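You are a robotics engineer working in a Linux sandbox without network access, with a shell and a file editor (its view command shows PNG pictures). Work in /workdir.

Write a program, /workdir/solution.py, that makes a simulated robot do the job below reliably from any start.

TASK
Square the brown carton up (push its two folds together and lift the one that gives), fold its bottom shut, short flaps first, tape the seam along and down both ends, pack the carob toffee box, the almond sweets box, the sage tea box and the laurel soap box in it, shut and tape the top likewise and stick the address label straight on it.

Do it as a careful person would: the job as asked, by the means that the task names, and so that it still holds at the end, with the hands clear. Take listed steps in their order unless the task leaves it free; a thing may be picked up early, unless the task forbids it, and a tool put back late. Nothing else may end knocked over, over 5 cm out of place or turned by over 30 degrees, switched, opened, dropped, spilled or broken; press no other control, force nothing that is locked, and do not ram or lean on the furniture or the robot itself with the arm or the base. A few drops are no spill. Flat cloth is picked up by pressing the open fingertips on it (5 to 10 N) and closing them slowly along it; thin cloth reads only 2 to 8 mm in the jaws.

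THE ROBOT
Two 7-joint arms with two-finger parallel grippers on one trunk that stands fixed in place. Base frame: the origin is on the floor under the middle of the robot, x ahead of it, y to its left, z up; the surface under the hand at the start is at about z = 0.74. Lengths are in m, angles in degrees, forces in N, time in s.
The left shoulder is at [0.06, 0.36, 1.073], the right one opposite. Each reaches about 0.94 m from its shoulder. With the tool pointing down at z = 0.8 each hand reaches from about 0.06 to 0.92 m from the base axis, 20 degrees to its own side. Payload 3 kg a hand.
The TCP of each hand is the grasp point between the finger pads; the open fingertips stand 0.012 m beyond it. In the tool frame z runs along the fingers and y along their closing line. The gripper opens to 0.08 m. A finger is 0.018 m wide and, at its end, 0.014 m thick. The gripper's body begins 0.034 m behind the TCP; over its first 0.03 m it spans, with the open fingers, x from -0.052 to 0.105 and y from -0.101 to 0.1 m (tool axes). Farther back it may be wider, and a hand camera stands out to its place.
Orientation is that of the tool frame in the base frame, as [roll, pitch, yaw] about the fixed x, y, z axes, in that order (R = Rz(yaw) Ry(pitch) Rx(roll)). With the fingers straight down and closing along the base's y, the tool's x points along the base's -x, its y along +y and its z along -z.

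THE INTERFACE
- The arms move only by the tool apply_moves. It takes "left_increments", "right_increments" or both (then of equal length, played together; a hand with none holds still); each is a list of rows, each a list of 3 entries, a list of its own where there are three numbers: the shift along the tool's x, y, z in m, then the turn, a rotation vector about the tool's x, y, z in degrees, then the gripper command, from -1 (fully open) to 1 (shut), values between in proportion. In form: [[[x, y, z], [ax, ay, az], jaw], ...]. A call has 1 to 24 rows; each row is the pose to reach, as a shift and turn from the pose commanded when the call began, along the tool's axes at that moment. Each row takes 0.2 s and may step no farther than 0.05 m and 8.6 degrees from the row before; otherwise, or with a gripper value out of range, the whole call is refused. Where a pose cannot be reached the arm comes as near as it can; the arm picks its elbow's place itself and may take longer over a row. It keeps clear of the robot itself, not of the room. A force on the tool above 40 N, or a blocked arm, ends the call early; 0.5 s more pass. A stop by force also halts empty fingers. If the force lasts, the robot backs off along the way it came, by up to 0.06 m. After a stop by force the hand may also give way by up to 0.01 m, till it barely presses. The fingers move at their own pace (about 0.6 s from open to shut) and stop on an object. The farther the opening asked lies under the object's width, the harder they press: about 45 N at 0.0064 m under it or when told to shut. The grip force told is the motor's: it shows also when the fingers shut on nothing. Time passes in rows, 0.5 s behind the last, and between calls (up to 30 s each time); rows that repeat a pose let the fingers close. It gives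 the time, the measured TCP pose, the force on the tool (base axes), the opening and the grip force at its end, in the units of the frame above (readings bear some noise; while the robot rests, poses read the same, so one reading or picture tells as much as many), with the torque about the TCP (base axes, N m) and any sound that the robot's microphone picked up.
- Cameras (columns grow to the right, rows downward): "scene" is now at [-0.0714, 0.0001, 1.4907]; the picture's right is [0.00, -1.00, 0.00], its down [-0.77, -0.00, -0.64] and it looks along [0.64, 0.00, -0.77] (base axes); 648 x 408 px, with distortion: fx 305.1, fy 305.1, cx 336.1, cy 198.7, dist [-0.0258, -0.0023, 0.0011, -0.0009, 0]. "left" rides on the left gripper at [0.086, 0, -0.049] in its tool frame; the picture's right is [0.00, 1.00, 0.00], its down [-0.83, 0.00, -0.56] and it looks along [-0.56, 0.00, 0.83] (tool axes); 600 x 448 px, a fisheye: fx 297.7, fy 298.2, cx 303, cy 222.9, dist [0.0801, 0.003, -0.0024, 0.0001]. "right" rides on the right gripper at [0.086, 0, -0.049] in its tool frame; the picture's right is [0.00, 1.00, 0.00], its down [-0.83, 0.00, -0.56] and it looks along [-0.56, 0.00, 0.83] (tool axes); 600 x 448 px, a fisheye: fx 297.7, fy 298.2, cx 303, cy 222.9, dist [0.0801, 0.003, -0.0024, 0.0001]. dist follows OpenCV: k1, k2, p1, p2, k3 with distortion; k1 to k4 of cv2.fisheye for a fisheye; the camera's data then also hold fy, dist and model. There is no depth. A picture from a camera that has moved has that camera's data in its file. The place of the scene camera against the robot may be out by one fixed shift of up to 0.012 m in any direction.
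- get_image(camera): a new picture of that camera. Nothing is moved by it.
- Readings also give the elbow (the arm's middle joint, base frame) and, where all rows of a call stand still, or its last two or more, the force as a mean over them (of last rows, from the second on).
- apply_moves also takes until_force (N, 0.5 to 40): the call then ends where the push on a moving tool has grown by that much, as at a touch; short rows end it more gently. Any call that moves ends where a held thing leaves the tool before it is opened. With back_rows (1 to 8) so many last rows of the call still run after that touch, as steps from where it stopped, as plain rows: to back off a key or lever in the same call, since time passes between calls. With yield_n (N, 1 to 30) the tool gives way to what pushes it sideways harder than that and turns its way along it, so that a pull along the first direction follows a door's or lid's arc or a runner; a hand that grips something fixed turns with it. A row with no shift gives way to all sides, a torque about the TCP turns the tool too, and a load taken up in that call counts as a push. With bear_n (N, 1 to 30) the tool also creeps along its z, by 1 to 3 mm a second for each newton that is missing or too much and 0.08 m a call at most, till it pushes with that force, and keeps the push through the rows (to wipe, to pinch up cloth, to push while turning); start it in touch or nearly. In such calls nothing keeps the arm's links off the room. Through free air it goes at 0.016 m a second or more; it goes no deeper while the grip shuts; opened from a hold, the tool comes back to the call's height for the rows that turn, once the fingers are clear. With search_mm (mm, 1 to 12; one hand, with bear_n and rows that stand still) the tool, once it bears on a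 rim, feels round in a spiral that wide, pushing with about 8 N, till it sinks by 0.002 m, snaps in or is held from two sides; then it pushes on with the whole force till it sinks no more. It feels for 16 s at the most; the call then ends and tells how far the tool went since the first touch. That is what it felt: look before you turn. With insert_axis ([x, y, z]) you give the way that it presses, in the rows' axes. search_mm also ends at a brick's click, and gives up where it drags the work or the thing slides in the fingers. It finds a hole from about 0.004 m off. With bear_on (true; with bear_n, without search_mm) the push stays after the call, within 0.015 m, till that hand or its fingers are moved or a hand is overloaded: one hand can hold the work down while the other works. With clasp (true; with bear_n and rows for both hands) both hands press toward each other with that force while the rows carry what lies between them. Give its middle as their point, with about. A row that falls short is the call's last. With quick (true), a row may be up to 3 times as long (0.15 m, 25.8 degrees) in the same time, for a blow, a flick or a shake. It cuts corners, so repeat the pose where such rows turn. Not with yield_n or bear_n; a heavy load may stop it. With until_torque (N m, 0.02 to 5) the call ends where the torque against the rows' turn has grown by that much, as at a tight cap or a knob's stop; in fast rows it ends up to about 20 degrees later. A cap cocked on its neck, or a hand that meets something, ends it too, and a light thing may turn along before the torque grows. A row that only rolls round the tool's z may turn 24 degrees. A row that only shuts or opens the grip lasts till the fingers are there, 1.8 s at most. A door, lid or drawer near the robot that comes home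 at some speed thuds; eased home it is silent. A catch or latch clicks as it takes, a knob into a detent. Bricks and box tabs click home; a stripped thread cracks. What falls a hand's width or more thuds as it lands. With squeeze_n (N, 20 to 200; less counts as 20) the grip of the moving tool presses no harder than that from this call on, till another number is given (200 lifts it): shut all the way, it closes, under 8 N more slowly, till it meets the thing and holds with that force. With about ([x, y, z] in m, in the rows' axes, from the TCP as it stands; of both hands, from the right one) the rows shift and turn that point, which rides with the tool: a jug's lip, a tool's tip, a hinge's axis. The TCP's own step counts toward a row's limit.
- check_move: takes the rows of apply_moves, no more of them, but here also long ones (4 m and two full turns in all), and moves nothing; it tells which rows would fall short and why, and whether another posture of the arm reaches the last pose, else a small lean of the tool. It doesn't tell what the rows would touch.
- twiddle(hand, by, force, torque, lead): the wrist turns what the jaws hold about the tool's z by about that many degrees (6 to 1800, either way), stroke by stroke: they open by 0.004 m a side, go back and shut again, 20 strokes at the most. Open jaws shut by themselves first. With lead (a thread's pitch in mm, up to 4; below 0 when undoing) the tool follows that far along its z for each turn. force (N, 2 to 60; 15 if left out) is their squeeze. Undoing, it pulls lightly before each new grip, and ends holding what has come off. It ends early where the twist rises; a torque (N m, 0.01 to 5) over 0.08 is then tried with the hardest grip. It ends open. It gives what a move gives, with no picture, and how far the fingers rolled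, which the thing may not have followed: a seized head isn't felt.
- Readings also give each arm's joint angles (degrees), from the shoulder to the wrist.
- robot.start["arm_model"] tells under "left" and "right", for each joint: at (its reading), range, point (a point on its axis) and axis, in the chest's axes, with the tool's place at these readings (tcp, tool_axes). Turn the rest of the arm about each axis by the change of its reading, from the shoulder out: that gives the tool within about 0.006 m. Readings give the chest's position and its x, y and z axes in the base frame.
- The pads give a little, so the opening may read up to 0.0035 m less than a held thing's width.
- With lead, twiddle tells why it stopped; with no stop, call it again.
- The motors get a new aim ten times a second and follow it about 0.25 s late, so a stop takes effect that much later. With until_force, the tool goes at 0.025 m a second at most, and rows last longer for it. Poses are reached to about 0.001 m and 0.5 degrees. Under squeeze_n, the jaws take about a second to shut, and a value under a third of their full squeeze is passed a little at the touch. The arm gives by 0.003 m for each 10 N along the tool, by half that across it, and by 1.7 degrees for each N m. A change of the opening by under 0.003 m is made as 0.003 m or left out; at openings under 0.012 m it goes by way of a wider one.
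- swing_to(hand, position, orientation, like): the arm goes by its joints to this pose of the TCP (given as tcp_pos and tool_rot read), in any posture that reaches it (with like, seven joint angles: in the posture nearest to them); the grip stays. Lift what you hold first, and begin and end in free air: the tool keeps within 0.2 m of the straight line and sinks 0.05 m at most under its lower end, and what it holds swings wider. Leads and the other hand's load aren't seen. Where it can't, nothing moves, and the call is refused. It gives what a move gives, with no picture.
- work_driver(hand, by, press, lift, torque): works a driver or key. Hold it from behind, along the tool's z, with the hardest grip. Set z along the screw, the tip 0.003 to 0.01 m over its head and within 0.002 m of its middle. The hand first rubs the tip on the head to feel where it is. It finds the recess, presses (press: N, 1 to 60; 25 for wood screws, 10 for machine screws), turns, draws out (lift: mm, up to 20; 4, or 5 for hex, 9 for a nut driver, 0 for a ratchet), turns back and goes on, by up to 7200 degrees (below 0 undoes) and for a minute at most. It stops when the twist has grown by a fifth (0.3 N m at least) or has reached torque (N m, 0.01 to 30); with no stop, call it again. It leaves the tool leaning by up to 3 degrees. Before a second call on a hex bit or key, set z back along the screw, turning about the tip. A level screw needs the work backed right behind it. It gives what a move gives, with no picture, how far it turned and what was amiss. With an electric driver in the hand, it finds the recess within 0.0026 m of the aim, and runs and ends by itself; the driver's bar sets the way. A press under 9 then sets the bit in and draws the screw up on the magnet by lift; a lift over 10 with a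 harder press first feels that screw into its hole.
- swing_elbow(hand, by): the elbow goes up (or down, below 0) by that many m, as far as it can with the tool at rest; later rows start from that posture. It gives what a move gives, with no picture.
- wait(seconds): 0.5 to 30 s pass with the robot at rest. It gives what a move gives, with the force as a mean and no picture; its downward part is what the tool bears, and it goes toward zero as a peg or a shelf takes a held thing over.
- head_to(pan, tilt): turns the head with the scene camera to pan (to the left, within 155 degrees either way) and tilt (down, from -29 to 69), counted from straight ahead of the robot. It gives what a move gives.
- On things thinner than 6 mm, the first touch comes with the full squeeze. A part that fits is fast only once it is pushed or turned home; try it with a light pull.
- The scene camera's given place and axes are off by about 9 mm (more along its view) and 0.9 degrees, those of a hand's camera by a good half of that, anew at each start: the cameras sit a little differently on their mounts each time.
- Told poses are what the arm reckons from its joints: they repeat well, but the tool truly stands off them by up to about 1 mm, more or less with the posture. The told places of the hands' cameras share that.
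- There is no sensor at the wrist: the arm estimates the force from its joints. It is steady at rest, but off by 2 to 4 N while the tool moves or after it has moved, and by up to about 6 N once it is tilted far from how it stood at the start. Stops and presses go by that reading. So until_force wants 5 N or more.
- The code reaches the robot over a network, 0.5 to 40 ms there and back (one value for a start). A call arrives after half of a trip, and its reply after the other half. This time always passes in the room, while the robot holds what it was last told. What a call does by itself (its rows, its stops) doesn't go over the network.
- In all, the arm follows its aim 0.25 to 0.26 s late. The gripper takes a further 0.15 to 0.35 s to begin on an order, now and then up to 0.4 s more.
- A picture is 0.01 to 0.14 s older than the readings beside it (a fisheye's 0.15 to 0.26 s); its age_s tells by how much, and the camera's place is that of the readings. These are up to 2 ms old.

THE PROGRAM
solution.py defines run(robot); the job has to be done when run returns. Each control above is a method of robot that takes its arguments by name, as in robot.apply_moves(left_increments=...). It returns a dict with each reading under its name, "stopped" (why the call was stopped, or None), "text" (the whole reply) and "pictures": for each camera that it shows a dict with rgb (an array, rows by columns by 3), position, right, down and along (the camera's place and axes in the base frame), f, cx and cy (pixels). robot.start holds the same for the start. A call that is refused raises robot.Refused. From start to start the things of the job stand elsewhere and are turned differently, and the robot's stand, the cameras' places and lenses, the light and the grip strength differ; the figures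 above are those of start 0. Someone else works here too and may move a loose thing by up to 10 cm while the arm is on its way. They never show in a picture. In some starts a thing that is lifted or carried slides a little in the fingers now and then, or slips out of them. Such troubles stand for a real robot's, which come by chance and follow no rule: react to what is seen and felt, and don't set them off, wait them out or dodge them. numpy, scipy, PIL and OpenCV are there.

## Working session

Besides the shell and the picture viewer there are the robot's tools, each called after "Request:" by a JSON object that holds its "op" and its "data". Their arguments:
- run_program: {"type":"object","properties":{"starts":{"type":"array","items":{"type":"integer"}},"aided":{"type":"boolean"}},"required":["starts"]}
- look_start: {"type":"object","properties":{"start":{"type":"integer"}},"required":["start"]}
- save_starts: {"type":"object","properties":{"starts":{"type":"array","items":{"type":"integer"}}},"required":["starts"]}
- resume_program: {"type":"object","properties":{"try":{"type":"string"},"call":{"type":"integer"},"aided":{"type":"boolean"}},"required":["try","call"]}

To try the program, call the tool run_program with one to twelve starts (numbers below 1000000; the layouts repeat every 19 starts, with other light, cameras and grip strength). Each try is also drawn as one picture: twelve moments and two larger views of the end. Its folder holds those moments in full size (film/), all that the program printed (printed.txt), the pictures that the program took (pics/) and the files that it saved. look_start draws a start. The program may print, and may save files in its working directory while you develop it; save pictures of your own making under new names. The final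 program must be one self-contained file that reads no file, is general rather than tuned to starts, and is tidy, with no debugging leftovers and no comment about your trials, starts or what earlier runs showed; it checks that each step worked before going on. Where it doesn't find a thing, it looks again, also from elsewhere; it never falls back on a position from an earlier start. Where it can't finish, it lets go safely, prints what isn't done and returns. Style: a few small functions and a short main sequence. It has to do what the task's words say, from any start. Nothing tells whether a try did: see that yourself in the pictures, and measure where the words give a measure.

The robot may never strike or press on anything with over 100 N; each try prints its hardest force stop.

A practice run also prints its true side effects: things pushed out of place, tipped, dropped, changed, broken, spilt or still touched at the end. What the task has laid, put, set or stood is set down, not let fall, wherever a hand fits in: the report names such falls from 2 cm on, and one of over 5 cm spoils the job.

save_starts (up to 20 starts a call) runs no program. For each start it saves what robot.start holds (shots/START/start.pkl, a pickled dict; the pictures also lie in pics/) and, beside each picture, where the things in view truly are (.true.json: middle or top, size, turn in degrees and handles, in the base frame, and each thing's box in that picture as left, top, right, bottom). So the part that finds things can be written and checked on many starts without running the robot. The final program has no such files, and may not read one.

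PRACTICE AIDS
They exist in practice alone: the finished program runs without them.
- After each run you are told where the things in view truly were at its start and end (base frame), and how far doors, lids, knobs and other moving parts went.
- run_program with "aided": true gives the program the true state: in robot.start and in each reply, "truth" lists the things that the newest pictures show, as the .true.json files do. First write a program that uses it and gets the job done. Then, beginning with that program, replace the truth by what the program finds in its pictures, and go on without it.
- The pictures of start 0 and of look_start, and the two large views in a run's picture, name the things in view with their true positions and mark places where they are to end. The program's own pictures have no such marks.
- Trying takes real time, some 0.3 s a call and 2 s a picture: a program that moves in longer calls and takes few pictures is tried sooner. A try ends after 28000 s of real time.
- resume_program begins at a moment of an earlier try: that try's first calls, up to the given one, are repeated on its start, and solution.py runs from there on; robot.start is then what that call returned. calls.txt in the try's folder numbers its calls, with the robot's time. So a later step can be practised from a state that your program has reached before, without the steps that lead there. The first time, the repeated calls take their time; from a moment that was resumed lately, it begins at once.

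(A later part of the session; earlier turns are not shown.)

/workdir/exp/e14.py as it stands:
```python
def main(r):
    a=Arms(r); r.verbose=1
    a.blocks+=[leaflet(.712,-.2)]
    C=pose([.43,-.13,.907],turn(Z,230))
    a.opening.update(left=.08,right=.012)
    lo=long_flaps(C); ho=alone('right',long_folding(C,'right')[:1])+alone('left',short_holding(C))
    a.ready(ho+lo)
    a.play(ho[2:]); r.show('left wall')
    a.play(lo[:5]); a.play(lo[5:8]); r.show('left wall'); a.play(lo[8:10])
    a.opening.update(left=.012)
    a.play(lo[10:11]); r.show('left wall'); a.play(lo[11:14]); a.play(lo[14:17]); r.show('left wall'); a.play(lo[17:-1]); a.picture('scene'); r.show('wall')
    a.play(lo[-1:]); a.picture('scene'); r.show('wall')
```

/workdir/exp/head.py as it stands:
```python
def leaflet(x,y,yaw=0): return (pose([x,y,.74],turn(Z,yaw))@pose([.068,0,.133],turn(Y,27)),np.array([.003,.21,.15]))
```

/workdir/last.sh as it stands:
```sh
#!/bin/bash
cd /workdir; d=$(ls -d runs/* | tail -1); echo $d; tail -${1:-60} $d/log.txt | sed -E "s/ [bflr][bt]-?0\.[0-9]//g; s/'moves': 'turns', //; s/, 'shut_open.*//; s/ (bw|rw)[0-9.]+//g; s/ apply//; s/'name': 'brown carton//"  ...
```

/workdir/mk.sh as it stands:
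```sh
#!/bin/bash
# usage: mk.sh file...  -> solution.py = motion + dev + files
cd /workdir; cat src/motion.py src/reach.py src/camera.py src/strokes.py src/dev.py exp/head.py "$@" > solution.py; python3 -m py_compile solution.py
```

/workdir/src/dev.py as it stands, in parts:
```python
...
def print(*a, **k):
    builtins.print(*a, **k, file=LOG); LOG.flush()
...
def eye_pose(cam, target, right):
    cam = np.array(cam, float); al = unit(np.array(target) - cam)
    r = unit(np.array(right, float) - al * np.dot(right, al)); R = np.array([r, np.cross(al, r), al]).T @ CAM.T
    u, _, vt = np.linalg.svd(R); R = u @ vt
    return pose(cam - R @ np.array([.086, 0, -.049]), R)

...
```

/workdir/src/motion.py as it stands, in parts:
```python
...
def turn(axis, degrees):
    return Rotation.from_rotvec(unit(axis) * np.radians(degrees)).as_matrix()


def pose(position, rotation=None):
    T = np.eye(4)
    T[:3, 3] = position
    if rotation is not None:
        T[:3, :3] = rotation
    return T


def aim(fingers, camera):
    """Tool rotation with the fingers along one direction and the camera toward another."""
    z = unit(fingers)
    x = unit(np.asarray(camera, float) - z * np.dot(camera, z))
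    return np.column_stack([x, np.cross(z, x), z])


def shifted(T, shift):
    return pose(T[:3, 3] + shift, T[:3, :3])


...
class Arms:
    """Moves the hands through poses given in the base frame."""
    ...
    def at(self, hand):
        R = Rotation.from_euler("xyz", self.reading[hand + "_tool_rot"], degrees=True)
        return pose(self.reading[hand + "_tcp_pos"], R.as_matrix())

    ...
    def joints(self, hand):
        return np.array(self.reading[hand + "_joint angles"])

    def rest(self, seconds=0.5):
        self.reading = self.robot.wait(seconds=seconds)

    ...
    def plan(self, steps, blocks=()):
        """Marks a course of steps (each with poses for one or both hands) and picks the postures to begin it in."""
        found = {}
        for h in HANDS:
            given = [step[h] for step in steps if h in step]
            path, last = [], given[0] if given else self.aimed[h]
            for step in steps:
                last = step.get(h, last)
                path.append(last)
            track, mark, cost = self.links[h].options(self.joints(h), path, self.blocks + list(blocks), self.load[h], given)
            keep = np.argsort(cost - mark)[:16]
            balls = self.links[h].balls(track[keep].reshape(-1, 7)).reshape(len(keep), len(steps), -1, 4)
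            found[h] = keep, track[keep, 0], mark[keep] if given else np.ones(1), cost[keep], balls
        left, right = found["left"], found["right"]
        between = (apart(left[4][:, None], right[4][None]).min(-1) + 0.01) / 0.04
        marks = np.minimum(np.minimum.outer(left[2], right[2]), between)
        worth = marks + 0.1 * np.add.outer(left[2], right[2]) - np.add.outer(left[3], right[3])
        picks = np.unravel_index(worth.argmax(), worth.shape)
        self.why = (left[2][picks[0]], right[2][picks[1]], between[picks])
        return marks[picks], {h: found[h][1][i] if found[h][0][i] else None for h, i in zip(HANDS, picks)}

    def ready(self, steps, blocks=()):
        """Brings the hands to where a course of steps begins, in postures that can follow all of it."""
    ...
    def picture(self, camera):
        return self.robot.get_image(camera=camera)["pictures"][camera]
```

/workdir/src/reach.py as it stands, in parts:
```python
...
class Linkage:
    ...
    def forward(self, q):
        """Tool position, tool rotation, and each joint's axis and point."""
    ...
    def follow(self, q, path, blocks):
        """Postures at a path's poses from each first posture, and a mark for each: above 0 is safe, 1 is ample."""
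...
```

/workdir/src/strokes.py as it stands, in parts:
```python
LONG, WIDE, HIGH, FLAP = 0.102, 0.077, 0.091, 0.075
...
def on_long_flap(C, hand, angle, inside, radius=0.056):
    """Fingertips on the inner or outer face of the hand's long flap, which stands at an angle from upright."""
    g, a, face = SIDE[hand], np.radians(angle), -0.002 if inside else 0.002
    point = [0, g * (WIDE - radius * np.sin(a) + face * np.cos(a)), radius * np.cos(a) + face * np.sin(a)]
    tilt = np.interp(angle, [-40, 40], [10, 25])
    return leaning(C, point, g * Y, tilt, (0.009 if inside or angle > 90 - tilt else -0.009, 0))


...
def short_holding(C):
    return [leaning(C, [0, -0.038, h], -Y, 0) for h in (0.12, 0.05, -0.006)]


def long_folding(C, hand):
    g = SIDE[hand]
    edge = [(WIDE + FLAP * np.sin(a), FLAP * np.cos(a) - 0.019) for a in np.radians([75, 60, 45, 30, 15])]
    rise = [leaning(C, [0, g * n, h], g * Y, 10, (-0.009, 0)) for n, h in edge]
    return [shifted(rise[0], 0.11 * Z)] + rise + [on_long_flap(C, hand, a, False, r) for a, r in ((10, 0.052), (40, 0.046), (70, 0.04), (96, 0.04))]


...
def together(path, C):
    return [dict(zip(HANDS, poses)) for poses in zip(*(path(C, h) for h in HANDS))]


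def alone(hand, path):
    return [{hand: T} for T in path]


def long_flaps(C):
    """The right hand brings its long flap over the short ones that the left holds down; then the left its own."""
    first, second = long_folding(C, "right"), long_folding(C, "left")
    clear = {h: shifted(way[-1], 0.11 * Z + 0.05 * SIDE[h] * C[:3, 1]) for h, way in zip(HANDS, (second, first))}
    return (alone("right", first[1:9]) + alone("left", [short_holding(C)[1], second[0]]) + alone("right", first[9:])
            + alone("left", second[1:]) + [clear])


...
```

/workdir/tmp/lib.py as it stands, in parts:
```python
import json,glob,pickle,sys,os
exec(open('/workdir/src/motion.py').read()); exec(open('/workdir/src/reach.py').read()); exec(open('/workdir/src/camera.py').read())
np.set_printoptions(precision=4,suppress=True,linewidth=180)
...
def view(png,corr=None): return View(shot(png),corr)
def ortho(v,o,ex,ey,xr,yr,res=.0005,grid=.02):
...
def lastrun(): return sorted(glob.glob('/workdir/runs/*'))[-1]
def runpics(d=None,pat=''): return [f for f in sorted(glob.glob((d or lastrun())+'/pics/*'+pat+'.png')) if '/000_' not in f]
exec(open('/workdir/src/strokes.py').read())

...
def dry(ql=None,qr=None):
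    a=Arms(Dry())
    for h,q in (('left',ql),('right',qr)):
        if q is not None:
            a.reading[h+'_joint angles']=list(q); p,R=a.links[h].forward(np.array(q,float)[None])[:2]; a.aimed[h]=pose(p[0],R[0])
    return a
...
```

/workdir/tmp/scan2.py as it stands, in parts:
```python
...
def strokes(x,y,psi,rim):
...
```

View /workdir/tmp/a.jpg

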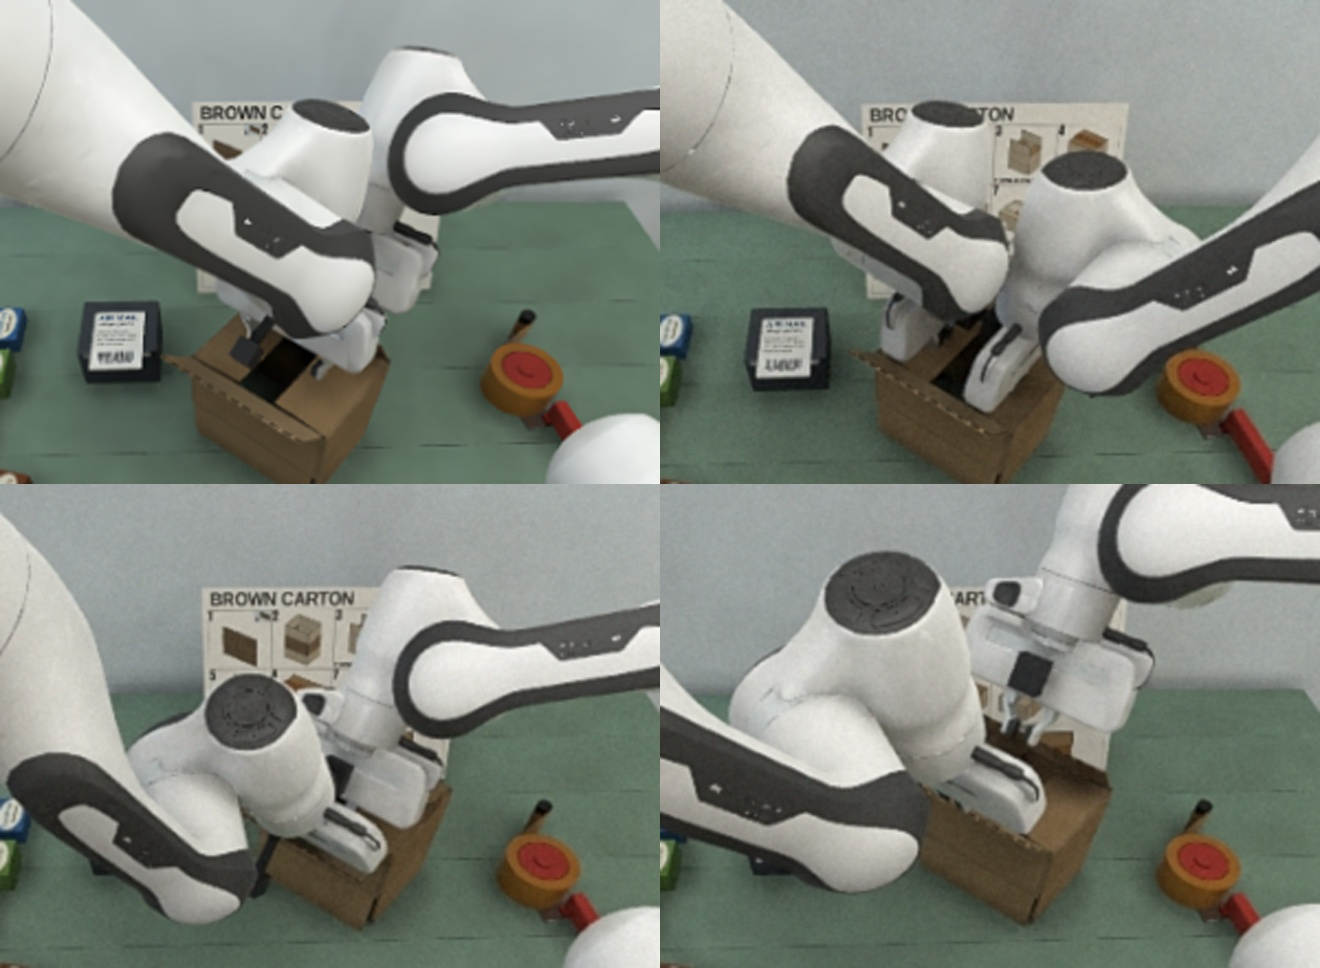

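```bash
cd /workdir && cat > exp/e15.py <<'E'
def main(r):
    a=Arms(r); r.verbose=0
    a.opening.update(right=.02)
    for cam in (X,-Y,Y):
        T=pose([.5,-.2,.95],aim(-Z,cam))
        L=eye_pose([.5,.12,1.0],[.5,-.2,1.0],-Z if 0 else -X)
        a.ready([{'right':T,'left':eye_pose([.5,.14,1.04],[.5,-.2,1.02],-X)}]); a.rest(); a.picture('left')
        print(a.at('right').tolist())
E
./mk.sh exp/e15.py
```

```text
(no output)
```

Request:
{"op": "run_program", "data": {"starts": [4]}}

```text
start 4: the program ran to its end; ended at 22 s after 12 calls; force stops 0; side effects: none; picture: runs/034_start4/film.png
truly, at the start (base frame, m): brown carton middle [0.405, -0.125, 0.742], turned -90.0 degrees; carob toffee box middle [0.296, 0.278, 0.756], turned 166.0 degrees; brown carton inside top [0.365, -0.125, 0.818], turned -90.0 degrees; almond sweets box middle [0.301, 0.123, 0.758], turned -172.0 degrees; sage tea box middle [0.426, 0.055, 0.76], turned -107.0 degrees; laurel soap box middle [0.419, 0.171, 0.755], turned 22.0 degrees; address label middle [0.535, 0.13, 0.815], turned -90.0 degrees; brown carton back top flap middle [0.489, -0.275, 0.751], turned to 0.0 degrees (shut 90.0, open 0.0); brown carton front top flap middle [0.489, -0.125, 0.742], turned to 0.0 degrees (shut 90.0, open 0.0); brown carton back wall middle [0.405, -0.275, 0.751], turned to 178.0 degrees (shut 90.0, open 0.0); brown carton left top flap middle [0.485, -0.1, 0.748], turned to 0.0 degrees (shut 90.0, open 0.0); brown carton left wall middle [0.405, -0.1, 0.748], turned to 2.0 degrees (shut 90.0, open 0.0); leaflet middle [0.809, -0.2, 0.873], turned -90.0 degrees; brown carton back bottom flap middle [0.321, -0.275, 0.751], turned to 0.0 degrees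 (shut 90.0, open 0.0); label feeder middle [0.561, 0.13, 0.777], turned -90.0 degrees; brown carton front bottom flap middle [0.321, -0.125, 0.742], turned to 0.0 degrees (shut 90.0, open 0.0)
truly, at the end (base frame, m): brown carton middle [0.405, -0.125, 0.742], turned -90.0 degrees; carob toffee box middle [0.296, 0.278, 0.756], turned 166.0 degrees; brown carton inside top [0.365, -0.125, 0.818], turned -90.0 degrees; almond sweets box middle [0.301, 0.123, 0.758], turned -172.0 degrees; sage tea box middle [0.426, 0.055, 0.76], turned -107.0 degrees; laurel soap box middle [0.419, 0.171, 0.755], turned 22.0 degrees; address label middle [0.535, 0.13, 0.815], turned -90.0 degrees; brown carton back top flap middle [0.489, -0.275, 0.751], turned to 0.0 degrees (shut 90.0, open 0.0); brown carton front top flap middle [0.489, -0.125, 0.742], turned to 0.0 degrees (shut 90.0, open 0.0); brown carton left top flap middle [0.485, -0.1, 0.748], turned to 0.0 degrees (shut 90.0, open 0.0); brown carton back wall middle [0.405, -0.275, 0.751], turned to 178.0 degrees (shut 90.0, open 0.0); label feeder middle [0.561, 0.13, 0.777], turned -90.0 degrees; brown carton left wall middle [0.405, -0.1, 0.748], turned to 2.0 degrees (shut 90.0, open 0.0); brown carton back bottom flap middle [0.321, -0.275, 0.751], turned to 0.0 degrees (shut 90.0, open 0.0); brown carton front bottom flap middle [0.321, -0.125, 0.742], turned to 0.0 degrees (shut 90.0, open 0.0); brown carton left bottom flap middle [0.325, -0.1, 0.748], turned to 0.0 degrees (shut 90.0, open 0.0)
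truly, parts that move: brown carton back top flap turns from 90 (shut) to 0 (open) degrees: 0 at the start, 0 to 0 on the way, 0 at the end; brown carton front top flap turns from 90 (shut) to 0 (open) degrees: 0 at the start, 0 to 0 on the way, 0 at the end; brown carton back wall turns from 90 (shut) to 0 (open) degrees: 178 at the start, 178 to 178 on the way, 178 at the end; brown carton left top flap turns from 90 (shut) to 0 (open) degrees: 0 at the start, 0 to 0 on the way, 0 at the end; brown carton left wall turns from 90 (shut) to 0 (open) degrees: 2 at the start, 2 to 2 on the way, 2 at the end; brown carton back bottom flap turns from 90 (shut) to 0 (open) degrees: 0 at the start, 0 to 0 on the way, 0 at the end; brown carton front bottom flap turns from 90 (shut) to 0 (open) degrees: 0 at the start, 0 to 0 on the way, 0 at the end; brown carton left bottom flap turns from 90 (shut) to 0 (open) degrees: 0 at the start, 0 to 0 on the way, 0 at the end
```

```bash
cd /workdir && W=400 ./last.sh 12; cat > tmp/t.py <<'E'
exec(open('/workdir/tmp/lib.py').read())
Ts=[np.array(eval(l)) for l in open(lastrun()+'/log.txt') if l.startswith('[[')]
ims=[]
for T,f,k in zip(Ts,runpics(),(0,1,1)):
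    ims.append(ortho(view(f),T[:3,3],T[:3,k],-T[:3,2],(-.13,.13),(-.03,.25),res=.0005))
cv2.imwrite('tmp/a.jpg',np.hstack(ims))
E
python3 tmp/t.py
```

```text
runs/034_start4
#1 1s wait L[0.608 0.273 1.081] F[0.0 -0.2 0.0] w80 R[0.533 -0.232 0.993] F[0.0 0.0 0.0] w80 
ready [1.   1.   7.33] {'right': array([  23.,   -3.,   -3.,  142.,   -0.,   41., -160.])}
[[0.9999984769132877, 2.1374107967584444e-19, 0.0017453283658983088, 0.5001], [0.0, -1.0, 1.224646799147353e-16, -0.2001], [0.0017453283658983088, -1.224644933904086e-16, -0.9999984769132877, 0.9503], [0.0, 0.0, 0.0, 1.0]]
ready [1.   1.   7.33] {}
[[-0.0017453283658982466, -0.9999984769132878, 1.2246449339040863e-16, 0.5001], [-0.9999984769132878, 0.0017453283658982466, -2.1374107967582106e-19, -0.1998], [0.0, -1.2246467991473535e-16, -1.0, 0.9503], [0.0, 0.0, 0.0, 1.0]]
ready [1.   1.   7.33] {'right': array([ 22.,  -3.,  -3., 142.,  -0.,  41., 110.])}
[[-0.0034906460986588454, 0.9999801680894947, -0.0052420241815546225, 0.5002], [0.9999923845803574, 0.0034997419867607844, 0.0017270168838187882, -0.1995], [0.001745328365898309, -0.005235955856592882, -0.9999847691815927, 0.9499], [0.0, 0.0, 0.0, 1.0]]
END 12
```

View /workdir/tmp/a.jpg

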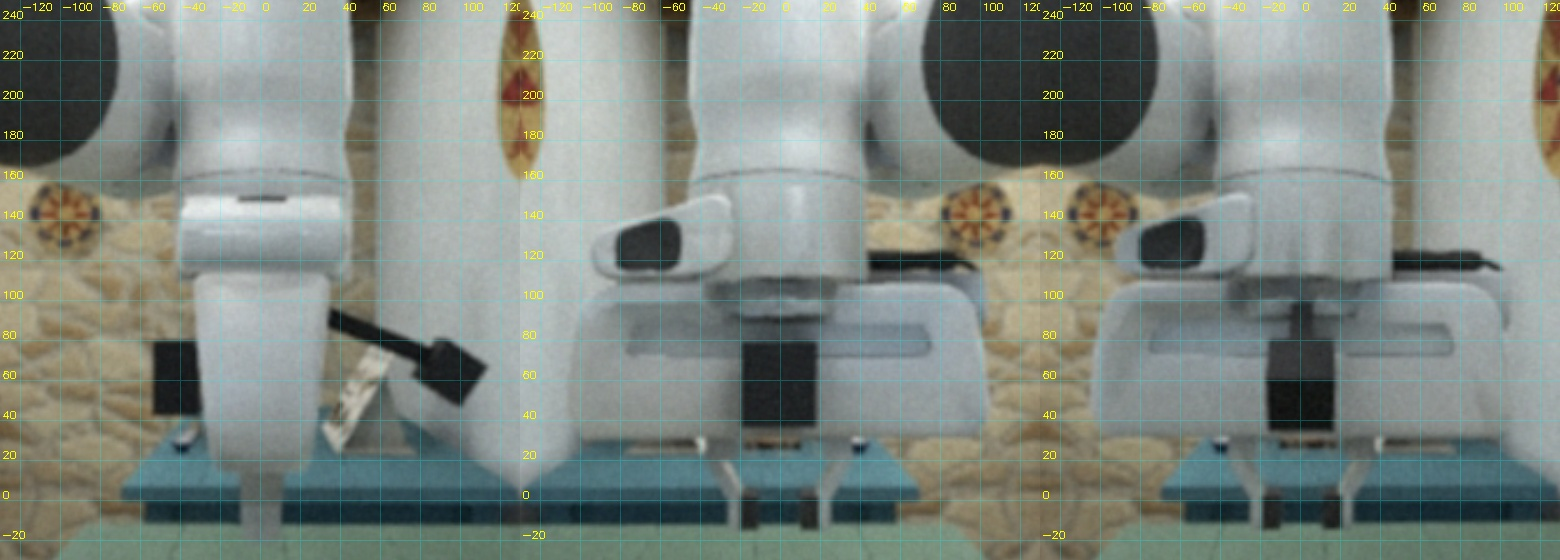

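```bash
cd /workdir
python3 - <<'E'
s=open('/workdir/src/strokes.py').read()
s=s.replace("((10, 0.052), (40, 0.046), (70, 0.04), (96, 0.04))","((10, 0.056), (40, 0.055), (70, 0.048), (96, 0.042))")
s=s.replace("np.interp(angle, [-40, 40], [10, 25])","np.interp(angle, [-40, 40, 70], [10, 25, 40])").replace("[0, -0.038, h]","[0, -0.045, h]")
s=s.replace("[short_holding(C)[1], second[0]]","[shifted(short_holding(C)[1], -0.012 * C[:3, 1]), second[0]]")
open('/workdir/src/strokes.py','w').write(s)
E
./mk.sh exp/e14.py
```

```text
(no output)
```

Request:
{"op": "resume_program", "data": {"try": "031_start4", "call": 90, "aided": true}}

```text
start 4: the program ran to its end; ended at 195 s after 2 calls; force stops 0; side effects: none; picture: runs/035_start4/film.png
truly, at the start (base frame, m): brown carton middle [0.405, -0.125, 0.742], turned -90.0 degrees; carob toffee box middle [0.296, 0.278, 0.756], turned 166.0 degrees; brown carton inside top [0.365, -0.125, 0.818], turned -90.0 degrees; almond sweets box middle [0.301, 0.123, 0.758], turned -172.0 degrees; sage tea box middle [0.426, 0.055, 0.76], turned -107.0 degrees; laurel soap box middle [0.419, 0.171, 0.755], turned 22.0 degrees; address label middle [0.535, 0.13, 0.815], turned -90.0 degrees; brown carton back top flap middle [0.489, -0.275, 0.751], turned to 0.0 degrees (shut 90.0, open 0.0); brown carton front top flap middle [0.489, -0.125, 0.742], turned to 0.0 degrees (shut 90.0, open 0.0); brown carton back wall middle [0.405, -0.275, 0.751], turned to 178.0 degrees (shut 90.0, open 0.0); brown carton left top flap middle [0.485, -0.1, 0.748], turned to 0.0 degrees (shut 90.0, open 0.0); brown carton left wall middle [0.405, -0.1, 0.748], turned to 2.0 degrees (shut 90.0, open 0.0);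 leaflet middle [0.809, -0.2, 0.873], turned -90.0 degrees; brown carton back bottom flap middle [0.321, -0.275, 0.751], turned to 0.0 degrees (shut 90.0, open 0.0); label feeder middle [0.561, 0.13, 0.777], turned -90.0 degrees; brown carton front bottom flap middle [0.321, -0.125, 0.742], turned to 0.0 degrees (shut 90.0, open 0.0)
truly, at the end (base frame, m): brown carton middle [0.371, -0.08, 0.861], turned -129.0 degrees; carob toffee box middle [0.296, 0.278, 0.756], turned 166.0 degrees; brown carton inside top [0.43, -0.129, 0.901], turned -129.0 degrees; almond sweets box middle [0.42, 0.371, 0.758], turned -180.0 degrees; sage tea box middle [0.52, 0.331, 0.76], turned 0.0 degrees; laurel soap box middle [0.62, 0.33, 0.755], turned 0.0 degrees; address label middle [0.535, 0.131, 0.815], turned -90.0 degrees; brown carton left bottom flap middle [0.475, -0.074, 0.927], turned to 52.4 degrees (shut 90.0, open 0.0); brown carton right bottom flap middle [0.385, -0.185, 0.926], turned to 53.7 degrees (shut 90.0, open 0.0); brown carton back bottom flap middle [0.509, -0.196, 0.934], turned to -45.7 degrees (shut 90.0, open 0.0); brown carton front bottom flap middle [0.35, -0.062, 0.934], turned to -45.7 degrees (shut 90.0, open 0.0); brown carton right wall middle [0.365, -0.208, 0.861], turned to 89.1 degrees (shut 90.0, open 0.0); brown carton left wall middle [0.494, -0.051, 0.861], turned to 89.1 degrees (shut 90.0, open 0.0); brown carton back wall middle [0.488, -0.179, 0.861], turned to 90.9 degrees (shut 90.0, open 0.0); brown carton right top flap middle [0.365, -0.208, 0.782], turned to 0.0 degrees (shut 90.0, open 0.0); brown carton left top flap middle [0.494, -0.051, 0.782], turned to -0.0 degrees (shut 90.0, open 0.0)
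truly, parts that move: brown carton back top flap turns from 90 (shut) to 0 (open) degrees: 0 at the start, 0 to 0 on the way, 0 at the end; brown carton front top flap turns from 90 (shut) to 0 (open) degrees: 0 at the start, 0 to 0 on the way, 0 at the end; brown carton back wall turns from 90 (shut) to 0 (open) degrees: 178 at the start, 90.9 to 178 on the way, 90.9 at the end; brown carton left top flap turns from 90 (shut) to 0 (open) degrees: 0 at the start, 0 to 0 on the way, -0 at the end; brown carton left wall turns from 90 (shut) to 0 (open) degrees: 2 at the start, 2 to 89.1 on the way, 89.1 at the end; brown carton back bottom flap turns from 90 (shut) to 0 (open) degrees: 0 at the start, -45.7 to 0 on the way, -45.7 at the end; brown carton front bottom flap turns from 90 (shut) to 0 (open) degrees: 0 at the start, -45.7 to 0 on the way, -45.7 at the end; brown carton left bottom flap turns from 90 (shut) to 0 (open) degrees: 52.4 at the start, 52.4 to 52.4 on the way, 52.4 at the end
e "solution.py", line 144, in swing
    self.reading = self.robot.swing_to(hand=hand, position=T[:3, 3].tolist(), orientation=angles.tolist(), **extra)
                   ~~~~~~~~~~~~~~~~~~~^^^^^^^^^^^^^^^^^^^^^^^^^^^^^^^^^^^^^^^^^^^^^^^^^^^^^^^^^^^^^^^^^^^^^^^^^^^^^
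  File "solution.py", line 478, in call
    o = getattr(s.r, name)(**k); s.n += 1; s.take(o)
           ~~~~~~~~~~~~^^
Refused: it found no way there; nothing moved
```

```bash
cd /workdir && W=170 ./last.sh 50
```

```text
runs/035_start4
#1 195s wait L[0.469 -0.083 1.018] F[-1.0 -0.2 -1.5] w12 R[0.391 -0.178 1.018] F[-2.0 0.1 -0.9] w12 bb-45.7 fb-45.7 lb52.4 lw89.1 rb53.7
ready [1.   1.   1.45] {'left': array([-18.,  69., 100., 111., -66.,  92.,  55.])}
Traceback (most recent call last):
  File "solution.py", line 501, in run
    main(spy)
    ~~~~^^^^^
  File "solution.py", line 522, in main
    a.ready(ho+lo)
    ~~~~~~~^^^^^^^
  File "solution.py", line 175, in ready
    self.swing(h, first[h], postures[h])
    ~~~~~~~~~~^^^^^^^^^^^^^^^^^^^^^^^^^^
  File "solution.py", line 144, in swing
    self.reading = self.robot.swing_to(hand=hand, position=T[:3, 3].tolist(), orientation=angles.tolist(), **extra)
                   ~~~~~~~~~~~~~~~~~~~^^^^^^^^^^^^^^^^^^^^^^^^^^^^^^^^^^^^^^^^^^^^^^^^^^^^^^^^^^^^^^^^^^^^^^^^^^^^^
  File "solution.py", line 478, in call
    o = getattr(s.r, name)(**k); s.n += 1; s.take(o)
Refused: it found no way there; nothing moved

END 1
```

```bash
cd /workdir && python3 - <<'E'
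s=open('/workdir/src/motion.py').read()
s=s.replace("worth = marks + 0.1 * np.add.outer(left[2], right[2]) - np.add.outer(left[3], right[3])","worth = np.minimum(marks, 0.5) + 0.15 * marks - np.add.outer(left[3], right[3])")
open('/workdir/src/motion.py','w').write(s)
E
./mk.sh exp/e14.py
```

```text
(no output)
```

Request:
{"op": "resume_program", "data": {"try": "031_start4", "call": 90, "aided": true}}

```text
start 4: the program ran to its end; ended at 195 s after 2 calls; force stops 0; side effects: none; picture: runs/036_start4/film.png
truly, at the start (base frame, m): brown carton middle [0.405, -0.125, 0.742], turned -90.0 degrees; carob toffee box middle [0.296, 0.278, 0.756], turned 166.0 degrees; brown carton inside top [0.365, -0.125, 0.818], turned -90.0 degrees; almond sweets box middle [0.301, 0.123, 0.758], turned -172.0 degrees; sage tea box middle [0.426, 0.055, 0.76], turned -107.0 degrees; laurel soap box middle [0.419, 0.171, 0.755], turned 22.0 degrees; address label middle [0.535, 0.13, 0.815], turned -90.0 degrees; brown carton back top flap middle [0.489, -0.275, 0.751], turned to 0.0 degrees (shut 90.0, open 0.0); brown carton front top flap middle [0.489, -0.125, 0.742], turned to 0.0 degrees (shut 90.0, open 0.0); brown carton back wall middle [0.405, -0.275, 0.751], turned to 178.0 degrees (shut 90.0, open 0.0); brown carton left top flap middle [0.485, -0.1, 0.748], turned to 0.0 degrees (shut 90.0, open 0.0); brown carton left wall middle [0.405, -0.1, 0.748], turned to 2.0 degrees (shut 90.0, open 0.0); leaflet middle [0.809, -0.2, 0.873], turned -90.0 degrees; brown carton back bottom flap middle [0.321, -0.275, 0.751], turned to 0.0 degrees (shut 90.0, open 0.0); label feeder middle [0.561, 0.13, 0.777], turned -90.0 degrees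; brown carton front bottom flap middle [0.321, -0.125, 0.742], turned to 0.0 degrees (shut 90.0, open 0.0)
truly, at the end (base frame, m): brown carton middle [0.371, -0.08, 0.861], turned -129.0 degrees; carob toffee box middle [0.296, 0.278, 0.756], turned 166.0 degrees; brown carton inside top [0.43, -0.129, 0.901], turned -129.0 degrees; almond sweets box middle [0.42, 0.371, 0.758], turned -180.0 degrees; sage tea box middle [0.52, 0.331, 0.76], turned 0.0 degrees; laurel soap box middle [0.62, 0.33, 0.755], turned 0.0 degrees; address label middle [0.535, 0.131, 0.815], turned -90.0 degrees; brown carton left bottom flap middle [0.475, -0.074, 0.927], turned to 52.4 degrees (shut 90.0, open 0.0); brown carton right bottom flap middle [0.385, -0.185, 0.926], turned to 53.7 degrees (shut 90.0, open 0.0); brown carton back bottom flap middle [0.509, -0.196, 0.934], turned to -45.7 degrees (shut 90.0, open 0.0); brown carton front bottom flap middle [0.35, -0.062, 0.934], turned to -45.7 degrees (shut 90.0, open 0.0); brown carton right wall middle [0.365, -0.208, 0.861], turned to 89.1 degrees (shut 90.0, open 0.0); brown carton left wall middle [0.494, -0.051, 0.861], turned to 89.1 degrees (shut 90.0, open 0.0); brown carton back wall middle [0.488, -0.179, 0.861], turned to 90.9 degrees (shut 90.0, open 0.0); brown carton right top flap middle [0.365, -0.208, 0.782], turned to 0.0 degrees (shut 90.0, open 0.0); brown carton left top flap middle [0.494, -0.051, 0.782], turned to -0.0 degrees (shut 90.0, open 0.0)
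truly, parts that move: brown carton back top flap turns from 90 (shut) to 0 (open) degrees: 0 at the start, 0 to 0 on the way, 0 at the end; brown carton front top flap turns from 90 (shut) to 0 (open) degrees: 0 at the start, 0 to 0 on the way, 0 at the end; brown carton back wall turns from 90 (shut) to 0 (open) degrees: 178 at the start, 90.9 to 178 on the way, 90.9 at the end; brown carton left top flap turns from 90 (shut) to 0 (open) degrees: 0 at the start, 0 to 0 on the way, -0 at the end; brown carton left wall turns from 90 (shut) to 0 (open) degrees: 2 at the start, 2 to 89.1 on the way, 89.1 at the end; brown carton back bottom flap turns from 90 (shut) to 0 (open) degrees: 0 at the start, -45.7 to 0 on the way, -45.7 at the end; brown carton front bottom flap turns from 90 (shut) to 0 (open) degrees: 0 at the start, -45.7 to 0 on the way, -45.7 at the end; brown carton left bottom flap turns from 90 (shut) to 0 (open) degrees: 52.4 at the start, 52.4 to 52.4 on the way, 52.4 at the end
e "solution.py", line 144, in swing
    self.reading = self.robot.swing_to(hand=hand, position=T[:3, 3].tolist(), orientation=angles.tolist(), **extra)
                   ~~~~~~~~~~~~~~~~~~~^^^^^^^^^^^^^^^^^^^^^^^^^^^^^^^^^^^^^^^^^^^^^^^^^^^^^^^^^^^^^^^^^^^^^^^^^^^^^
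  File "solution.py", line 478, in call
    o = getattr(s.r, name)(**k); s.n += 1; s.take(o)
           ~~~~~~~~~~~~^^
Refused: it found no way there; nothing moved
```

```bash
cd /workdir && W=170 ./last.sh 50
```

```text
runs/036_start4
#1 195s wait L[0.469 -0.083 1.018] F[-1.0 -0.2 -1.5] w12 R[0.391 -0.178 1.018] F[-2.0 0.1 -0.9] w12 bb-45.7 fb-45.7 lb52.4 lw89.1 rb53.7
ready [1.   1.   1.45] {'left': array([-18.,  69., 100., 111., -66.,  92.,  55.])}
Traceback (most recent call last):
  File "solution.py", line 501, in run
    main(spy)
    ~~~~^^^^^
  File "solution.py", line 522, in main
    a.ready(ho+lo)
    ~~~~~~~^^^^^^^
  File "solution.py", line 175, in ready
    self.swing(h, first[h], postures[h])
    ~~~~~~~~~~^^^^^^^^^^^^^^^^^^^^^^^^^^
  File "solution.py", line 144, in swing
    self.reading = self.robot.swing_to(hand=hand, position=T[:3, 3].tolist(), orientation=angles.tolist(), **extra)
                   ~~~~~~~~~~~~~~~~~~~^^^^^^^^^^^^^^^^^^^^^^^^^^^^^^^^^^^^^^^^^^^^^^^^^^^^^^^^^^^^^^^^^^^^^^^^^^^^^
  File "solution.py", line 478, in call
    o = getattr(s.r, name)(**k); s.n += 1; s.take(o)
Refused: it found no way there; nothing moved

END 1
```

```bash
cd /workdir && cat >> tmp/lib.py <<'E'
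def from_run(run,n):
    log=pickle.load(open(glob.glob('/workdir/runs/%03d_*'%run)[0]+'/log.pkl','rb')); o=[l for l in log if l[0]<=n and 't' in l[2]][-1][2]
    return dry(o['left_joint angles'],o['right_joint angles'])
def trace(a,h,steps,q=None):
    L=a.links[h]; q=(a.joints(h) if q is None else np.array(q,float))[None]
    p,R=L.forward(q)[:2]; last=pose(p[0],R[0])
    for st in steps:
        if h in st:
            t,m=L.follow(q,[last,st[h]],a.blocks); q=t[:,-1]; last=st[h]; print(h,last[:3,3].round(3),q[0].round(),m.round(2))
E
cat > tmp/t.py <<'E'
exec(open('/workdir/tmp/lib.py').read())
a=from_run(36,1)
C=pose([.43,-.13,.907],turn(Z,230))
lo=long_flaps(C); ho=alone('right',long_folding(C,'right')[:1])+alone('left',short_holding(C))
print(a.joints('left'),a.joints('right'))
trace(a,'left',ho+lo); trace(a,'right',ho+lo)
E
python3 tmp/t.py
```

```text
[ 42.1  12.1   4.7 111.    2.4  56.5 -84.6] [ 72.7 -37.6 -44.1 154.1 -30.2  55.6   1.9]
left [ 0.396 -0.101  1.039] [ 52.   6.   2. 116.  -0.  58.  14.] [1.]
left [ 0.396 -0.101  0.969] [ 52.  11.   2. 121.  -0.  49.  14.] [1.]
left [ 0.396 -0.101  0.913] [ 52.  16.   2. 123.  -1.  41.  14.] [1.]
left [ 0.386 -0.093  0.969] [ 52.   9.   2. 123.  -0.  48.  15.] [1.]
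left [ 0.307 -0.027  1.028] [ 54. -16.   4. 146.  -3.  41.  20.] [1.]
left [ 0.307 -0.027  0.918] [ 53.  -3.   5. 151.  -7.  22.  24.] [1.]
left [ 0.313 -0.032  0.936] [ 53.  -4.   4. 149.  -6.  25.  23.] [1.]
left [ 0.322 -0.039  0.951] [ 53.  -5.   4. 147.  -5.  28.  22.] [1.]
left [ 0.334 -0.049  0.963] [ 53.  -4.   4. 144.  -5.  31.  21.] [1.]
left [ 0.348 -0.061  0.971] [ 53.  -2.   3. 140.  -5.  32.  20.] [1.]
left [ 0.367 -0.077  0.971] [ 52.   0.   3. 141. -14.  20.  27.] [0.99]
left [ 0.387 -0.094  0.957] [ 51.   5.   1. 140. -26.  12.  37.] [0.89]
left [ 0.404 -0.109  0.94 ] [  67.   14.  -21.  127. -103.    0.  111.] [-1.01]
left [ 0.403 -0.107  0.92 ] [  64.   16.  -17.  125. -114.    1.  119.] [-6.4]
left [ 0.364 -0.075  1.03 ] [ 70.  -8. -21. 144. -69.   9.  74.] [0.34]
right [ 0.553 -0.233  1.028] [107. -45. -84. 123. -38.  73. -98.] [1.]
right [ 0.553 -0.233  0.918] [115. -48. -99. 127. -46.  60. -96.] [1.]
right [ 0.547 -0.228  0.936] [113. -47. -96. 128. -44.  62. -96.] [1.]
right [ 0.538 -0.221  0.951] [111. -46. -92. 129. -43.  63. -95.] [1.]
right [ 0.526 -0.211  0.963] [110. -45. -89. 130. -41.  63. -94.] [1.]
right [ 0.512 -0.199  0.971] [109. -45. -87. 132. -41.  63. -92.] [1.]
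right [ 0.493 -0.183  0.971] [110. -49. -87. 132. -35.  66. -93.] [1.]
right [ 0.473 -0.166  0.957] [111. -52. -89. 133. -33.  65. -93.] [1.]
right [ 0.456 -0.151  0.94 ] [114. -61. -94. 132. -26.  67. -97.] [1.]
right [ 0.457 -0.153  0.92 ] [115. -61. -97. 132. -28.  65. -98.] [1.]
right [ 0.496 -0.185  1.03 ] [111. -59. -86. 121. -20.  80. -98.] [1.]
```

```bash
cd /workdir && python3 - <<'E'
s=open('/workdir/src/strokes.py').read()
s=s.replace("np.interp(angle, [-40, 40, 70], [10, 25, 40])","np.interp(angle, [-40, 40, 70], [10, 25, 40]) if hand == \"right\" else 10")
open('/workdir/src/strokes.py','w').write(s)
E
cat > tmp/t.py <<'E'
exec(open('/workdir/tmp/lib.py').read())
a=from_run(36,1)
C=pose([.43,-.13,.907],turn(Z,230))
lo=long_flaps(C); ho=alone('right',long_folding(C,'right')[:1])+alone('left',short_holding(C))
print(a.plan(ho+lo),a.why)
print(a.plan(together(splaying,C)),a.why)
E
python3 tmp/t.py; ./mk.sh exp/e14.py
```

```text
(np.float64(0.9967659591422233), {'left': None, 'right': None}) (np.float64(0.9967659591422233), np.float64(0.9980777490572846), np.float64(1.4510215793817873))
(np.float64(0.998057472040306), {'left': None, 'right': None}) (np.float64(0.998057472040306), np.float64(0.9983120389213841), np.float64(1.9586309847355963))
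```

Request:
{"op": "resume_program", "data": {"try": "031_start4", "call": 90, "aided": true}}

```text
start 4: the program ran to its end; ended at 219 s after 13 calls; force stops 0; side effects: none; picture: runs/037_start4/film.png
truly, at the start (base frame, m): brown carton middle [0.405, -0.125, 0.742], turned -90.0 degrees; carob toffee box middle [0.296, 0.278, 0.756], turned 166.0 degrees; brown carton inside top [0.365, -0.125, 0.818], turned -90.0 degrees; almond sweets box middle [0.301, 0.123, 0.758], turned -172.0 degrees; sage tea box middle [0.426, 0.055, 0.76], turned -107.0 degrees; laurel soap box middle [0.419, 0.171, 0.755], turned 22.0 degrees; address label middle [0.535, 0.13, 0.815], turned -90.0 degrees; brown carton back top flap middle [0.489, -0.275, 0.751], turned to 0.0 degrees (shut 90.0, open 0.0); brown carton front top flap middle [0.489, -0.125, 0.742], turned to 0.0 degrees (shut 90.0, open 0.0); brown carton back wall middle [0.405, -0.275, 0.751], turned to 178.0 degrees (shut 90.0, open 0.0); brown carton left top flap middle [0.485, -0.1, 0.748], turned to 0.0 degrees (shut 90.0, open 0.0); brown carton left wall middle [0.405, -0.1, 0.748], turned to 2.0 degrees (shut 90.0, open 0.0); leaflet middle [0.809, -0.2, 0.873], turned -90.0 degrees; brown carton back bottom flap middle [0.321, -0.275, 0.751], turned to 0.0 degrees (shut 90.0, open 0.0); label feeder middle [0.561, 0.13, 0.777], turned -90.0 degrees; brown carton front bottom flap middle [0.321, -0.125, 0.742], turned to 0.0 degrees (shut 90.0, open 0.0)
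truly, at the end (base frame, m): brown carton middle [0.373, -0.078, 0.861], turned -130.0 degrees; carob toffee box middle [0.296, 0.278, 0.756], turned 166.0 degrees; brown carton inside top [0.432, -0.127, 0.901], turned -130.0 degrees; almond sweets box middle [0.42, 0.371, 0.758], turned -180.0 degrees; sage tea box middle [0.52, 0.331, 0.76], turned 0.0 degrees; laurel soap box middle [0.62, 0.33, 0.755], turned 0.0 degrees; address label middle [0.535, 0.131, 0.815], turned -90.0 degrees; brown carton front bottom flap middle [0.393, -0.094, 0.935], turned to 42.3 degrees (shut 90.0, open 0.0); brown carton back bottom flap middle [0.469, -0.159, 0.933], turned to 46.4 degrees (shut 90.0, open 0.0); brown carton right bottom flap middle [0.391, -0.176, 0.905], turned to 86.7 degrees (shut 90.0, open 0.0); brown carton left bottom flap middle [0.473, -0.079, 0.906], turned to 86.5 degrees (shut 90.0, open 0.0); brown carton back wall middle [0.49, -0.177, 0.861], turned to 90.2 degrees (shut 90.0, open 0.0); brown carton right wall middle [0.366, -0.205, 0.861], turned to 89.8 degrees (shut 90.0, open 0.0); brown carton left wall middle [0.498, -0.05, 0.861], turned to 89.8 degrees (shut 90.0, open 0.0); brown carton front top flap middle [0.374, -0.078, 0.778], turned to 0.6 degrees (shut 90.0, open 0.0); brown carton back top flap middle [0.49, -0.177, 0.778], turned to 1.4 degrees (shut 90.0, open 0.0)
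truly, parts that move: brown carton back top flap turns from 90 (shut) to 0 (open) degrees: 0 at the start, -0.3 to 6.5 on the way, 1.4 at the end; brown carton front top flap turns from 90 (shut) to 0 (open) degrees: 0 at the start, -1.4 to 4.6 on the way, 0.6 at the end; brown carton back wall turns from 90 (shut) to 0 (open) degrees: 178 at the start, 90.2 to 178 on the way, 90.2 at the end; brown carton left top flap turns from 90 (shut) to 0 (open) degrees: 0 at the start, 0 to 0 on the way, -0 at the end; brown carton left wall turns from 90 (shut) to 0 (open) degrees: 2 at the start, 2 to 89.8 on the way, 89.8 at the end; brown carton back bottom flap turns from 90 (shut) to 0 (open) degrees: 0 at the start, -45.7 to 90.3 on the way, 46.4 at the end; brown carton front bottom flap turns from 90 (shut) to 0 (open) degrees: 0 at the start, -45.7 to 90.3 on the way, 42.3 at the end; brown carton left bottom flap turns from 90 (shut) to 0 (open) degrees: 52.4 at the start, 52.4 to 92.5 on the way, 86.5 at the end
```

```bash
cd /workdir && W=170 ./last.sh 50
```

```text
runs/037_start4
#1 195s wait L[0.469 -0.083 1.018] F[-0.8 -0.1 -1.5] w12 R[0.391 -0.178 1.018] F[-2.0 0.1 -1.0] w12 bb-45.7 fb-45.7 lb52.4 lw89.1 rb53.7
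ready [1.   1.   1.45] {}
#2 198s L[0.396 -0.102 1.039] F[-0.8 0.0 0.4] w79 R[0.552 -0.233 1.027] F[-0.2 0.1 0.7] w12 bb-45.7 fb-45.7 lb52.4 lw89.1 rb53.7
#3 201s L[0.396 -0.102 0.915] F[-1.9 0.1 7.4] w79 bb-45.7 fb-45.6 lb92.4 lw88.9 rb92.5
    { left wall', 'centre': [0.497, -0.049, 0.861], 'axis': [0.0, 0.0, 1.0], 'pivot': [0.553, -0.1, 0.861], 'now': 88.9
#4 204s R[0.512 -0.199 0.971] F[0.8 -3.4 1.5] w12 bb-16.3 fb-45.6 lb92.4 lw88.9 rb92.4
#5 206s R[0.456 -0.151 0.942] F[3.3 -5.7 6.0] w12 bb64.4 fb-45.6 ft4.6 lb92.5 lw89.3 rb92.6
    { left wall', 'centre': [0.492, -0.045, 0.861], 'axis': [0.0, 0.0, 1.0], 'pivot': [0.548, -0.095, 0.861], 'now': 89.3
#6 209s L[0.307 -0.027 1.028] F[1.3 -1.5 -0.6] w79 bb64.7 fb-45.6 lb87.7 lw89.2 rb88.4
#7 210s R[0.456 -0.152 0.923] F[-4.6 -2.6 15.7] w12 bb90.3 bt4.6 fb-45.6 lb90.0 lw89.2 rb90.0
    { left wall', 'centre': [0.496, -0.049, 0.861], 'axis': [0.0, 0.0, 1.0], 'pivot': [0.552, -0.099, 0.861], 'now': 89.2
#8 213s L[0.322 -0.039 0.952] F[-0.6 0.3 -0.9] w14 bb90.3 bt4.6 fb-43.8 lb90.0 lw89.2 rb90.0
#9 215s L[0.368 -0.078 0.974] F[-1.7 3.2 1.1] w12 bb90.3 bt5.1 fb10.1 lb90.0 lw89.2 rb90.0
    { left wall', 'centre': [0.497, -0.049, 0.861], 'axis': [0.0, 0.0, 1.0], 'pivot': [0.552, -0.1, 0.861], 'now': 89.2
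#10 216s L[0.408 -0.112 0.922] F[-5.0 5.3 11.1] w11 bb90.3 bt6.5 fb90.3 ft-1.4 lb90.0 lw89.2 rb90.0
#11 pic scene bb90.3 fb90.3 ft-1.4 lb90.0 lw89.2 rb90.0
    { back wall', 'centre': [0.491, -0.178, 0.861], 'axis': [0.0, 0.0, 1.0], 'pivot': [0.425, -0.254, 0.861], 'now': 90.8
    { right wall', 'centre': [0.367, -0.206, 0.861], 'axis': [0.0, 0.0, 1.0], 'pivot': [0.311, -0.155, 0.861], 'now': 89.2
    { left wall', 'centre': [0.498, -0.05, 0.861], 'axis': [0.0, 0.0, 1.0], 'pivot': [0.554, -0.101, 0.861], 'now': 89.2
#12 219s L[0.370 -0.080 1.029] F[0.6 -0.3 -0.3] w12 R[0.496 -0.185 1.030] F[-0.1 -2.0 0.2] w12 bb46.4 fb42.3 lb86.5 lw89.8 rb86.7
#13 pic scene bb46.4 fb42.3 lb86.5 lw89.8 rb86.7
    { back wall', 'centre': [0.49, -0.177, 0.861], 'axis': [0.0, 0.0, 1.0], 'pivot': [0.424, -0.252, 0.861], 'now': 90.2
    { right wall', 'centre': [0.366, -0.205, 0.861], 'axis': [0.0, 0.0, 1.0], 'pivot': [0.31, -0.155, 0.861], 'now': 89.8
    { left wall', 'centre': [0.498, -0.05, 0.861], 'axis': [0.0, 0.0, 1.0], 'pivot': [0.554, -0.1, 0.861], 'now': 89.8
END 13
```

```bash
cd /workdir
ls runs/019_start3/pics runs/020_start3/pics runs/018*/pics | grep png | tr '\n' ' '; python3 - <<'E'
exec(open('/workdir/tmp/lib.py').read())
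d='/workdir/runs/019_start3'
log=pickle.load(open(d+'/log.pkl','rb'))
g=[t for l in log[:4] for t in l[2].get('truth',[]) if 'gun' in t['name']][-1]; print(g)
f=runpics(d,'right')[0]; G=pose(g['centre'],turn(Z,g['yaw']))
im=ortho(view(f),G[:3,3],G[:3,0],G[:3,1],(-.16,.18),(-.09,.09),res=.00025)
p=runpics(d,'left'); ims=[cv2.resize(cv2.imread(x),(680,508)) for x in (p[0],p[-1])]
cv2.imwrite('tmp/a.jpg',np.vstack([im,np.hstack(ims)]))
E
```

```text
000_left.png 000_right.png 000_scene.png 013_left.png 016_left.png 022_left.png 023_scene.png 000_left.png 000_right.png 000_scene.png 003_right.png 015_left.png 018_left.png 024_left.png 025_scene.png 026_scene.png 029_left.png 031_left.png 032_scene.png 034_left.png 038_left.png 044_left.png {'name': 'red tape gun', 'centre': [0.444, -0.556, 0.769], 'size': [0.307, 0.125, 0.058], 'yaw': 10.0, 'tilt': 0, 'foot_top_z': [0.74, 0.798], 'handles': [[0.355, -0.589, 0.769]]}
```

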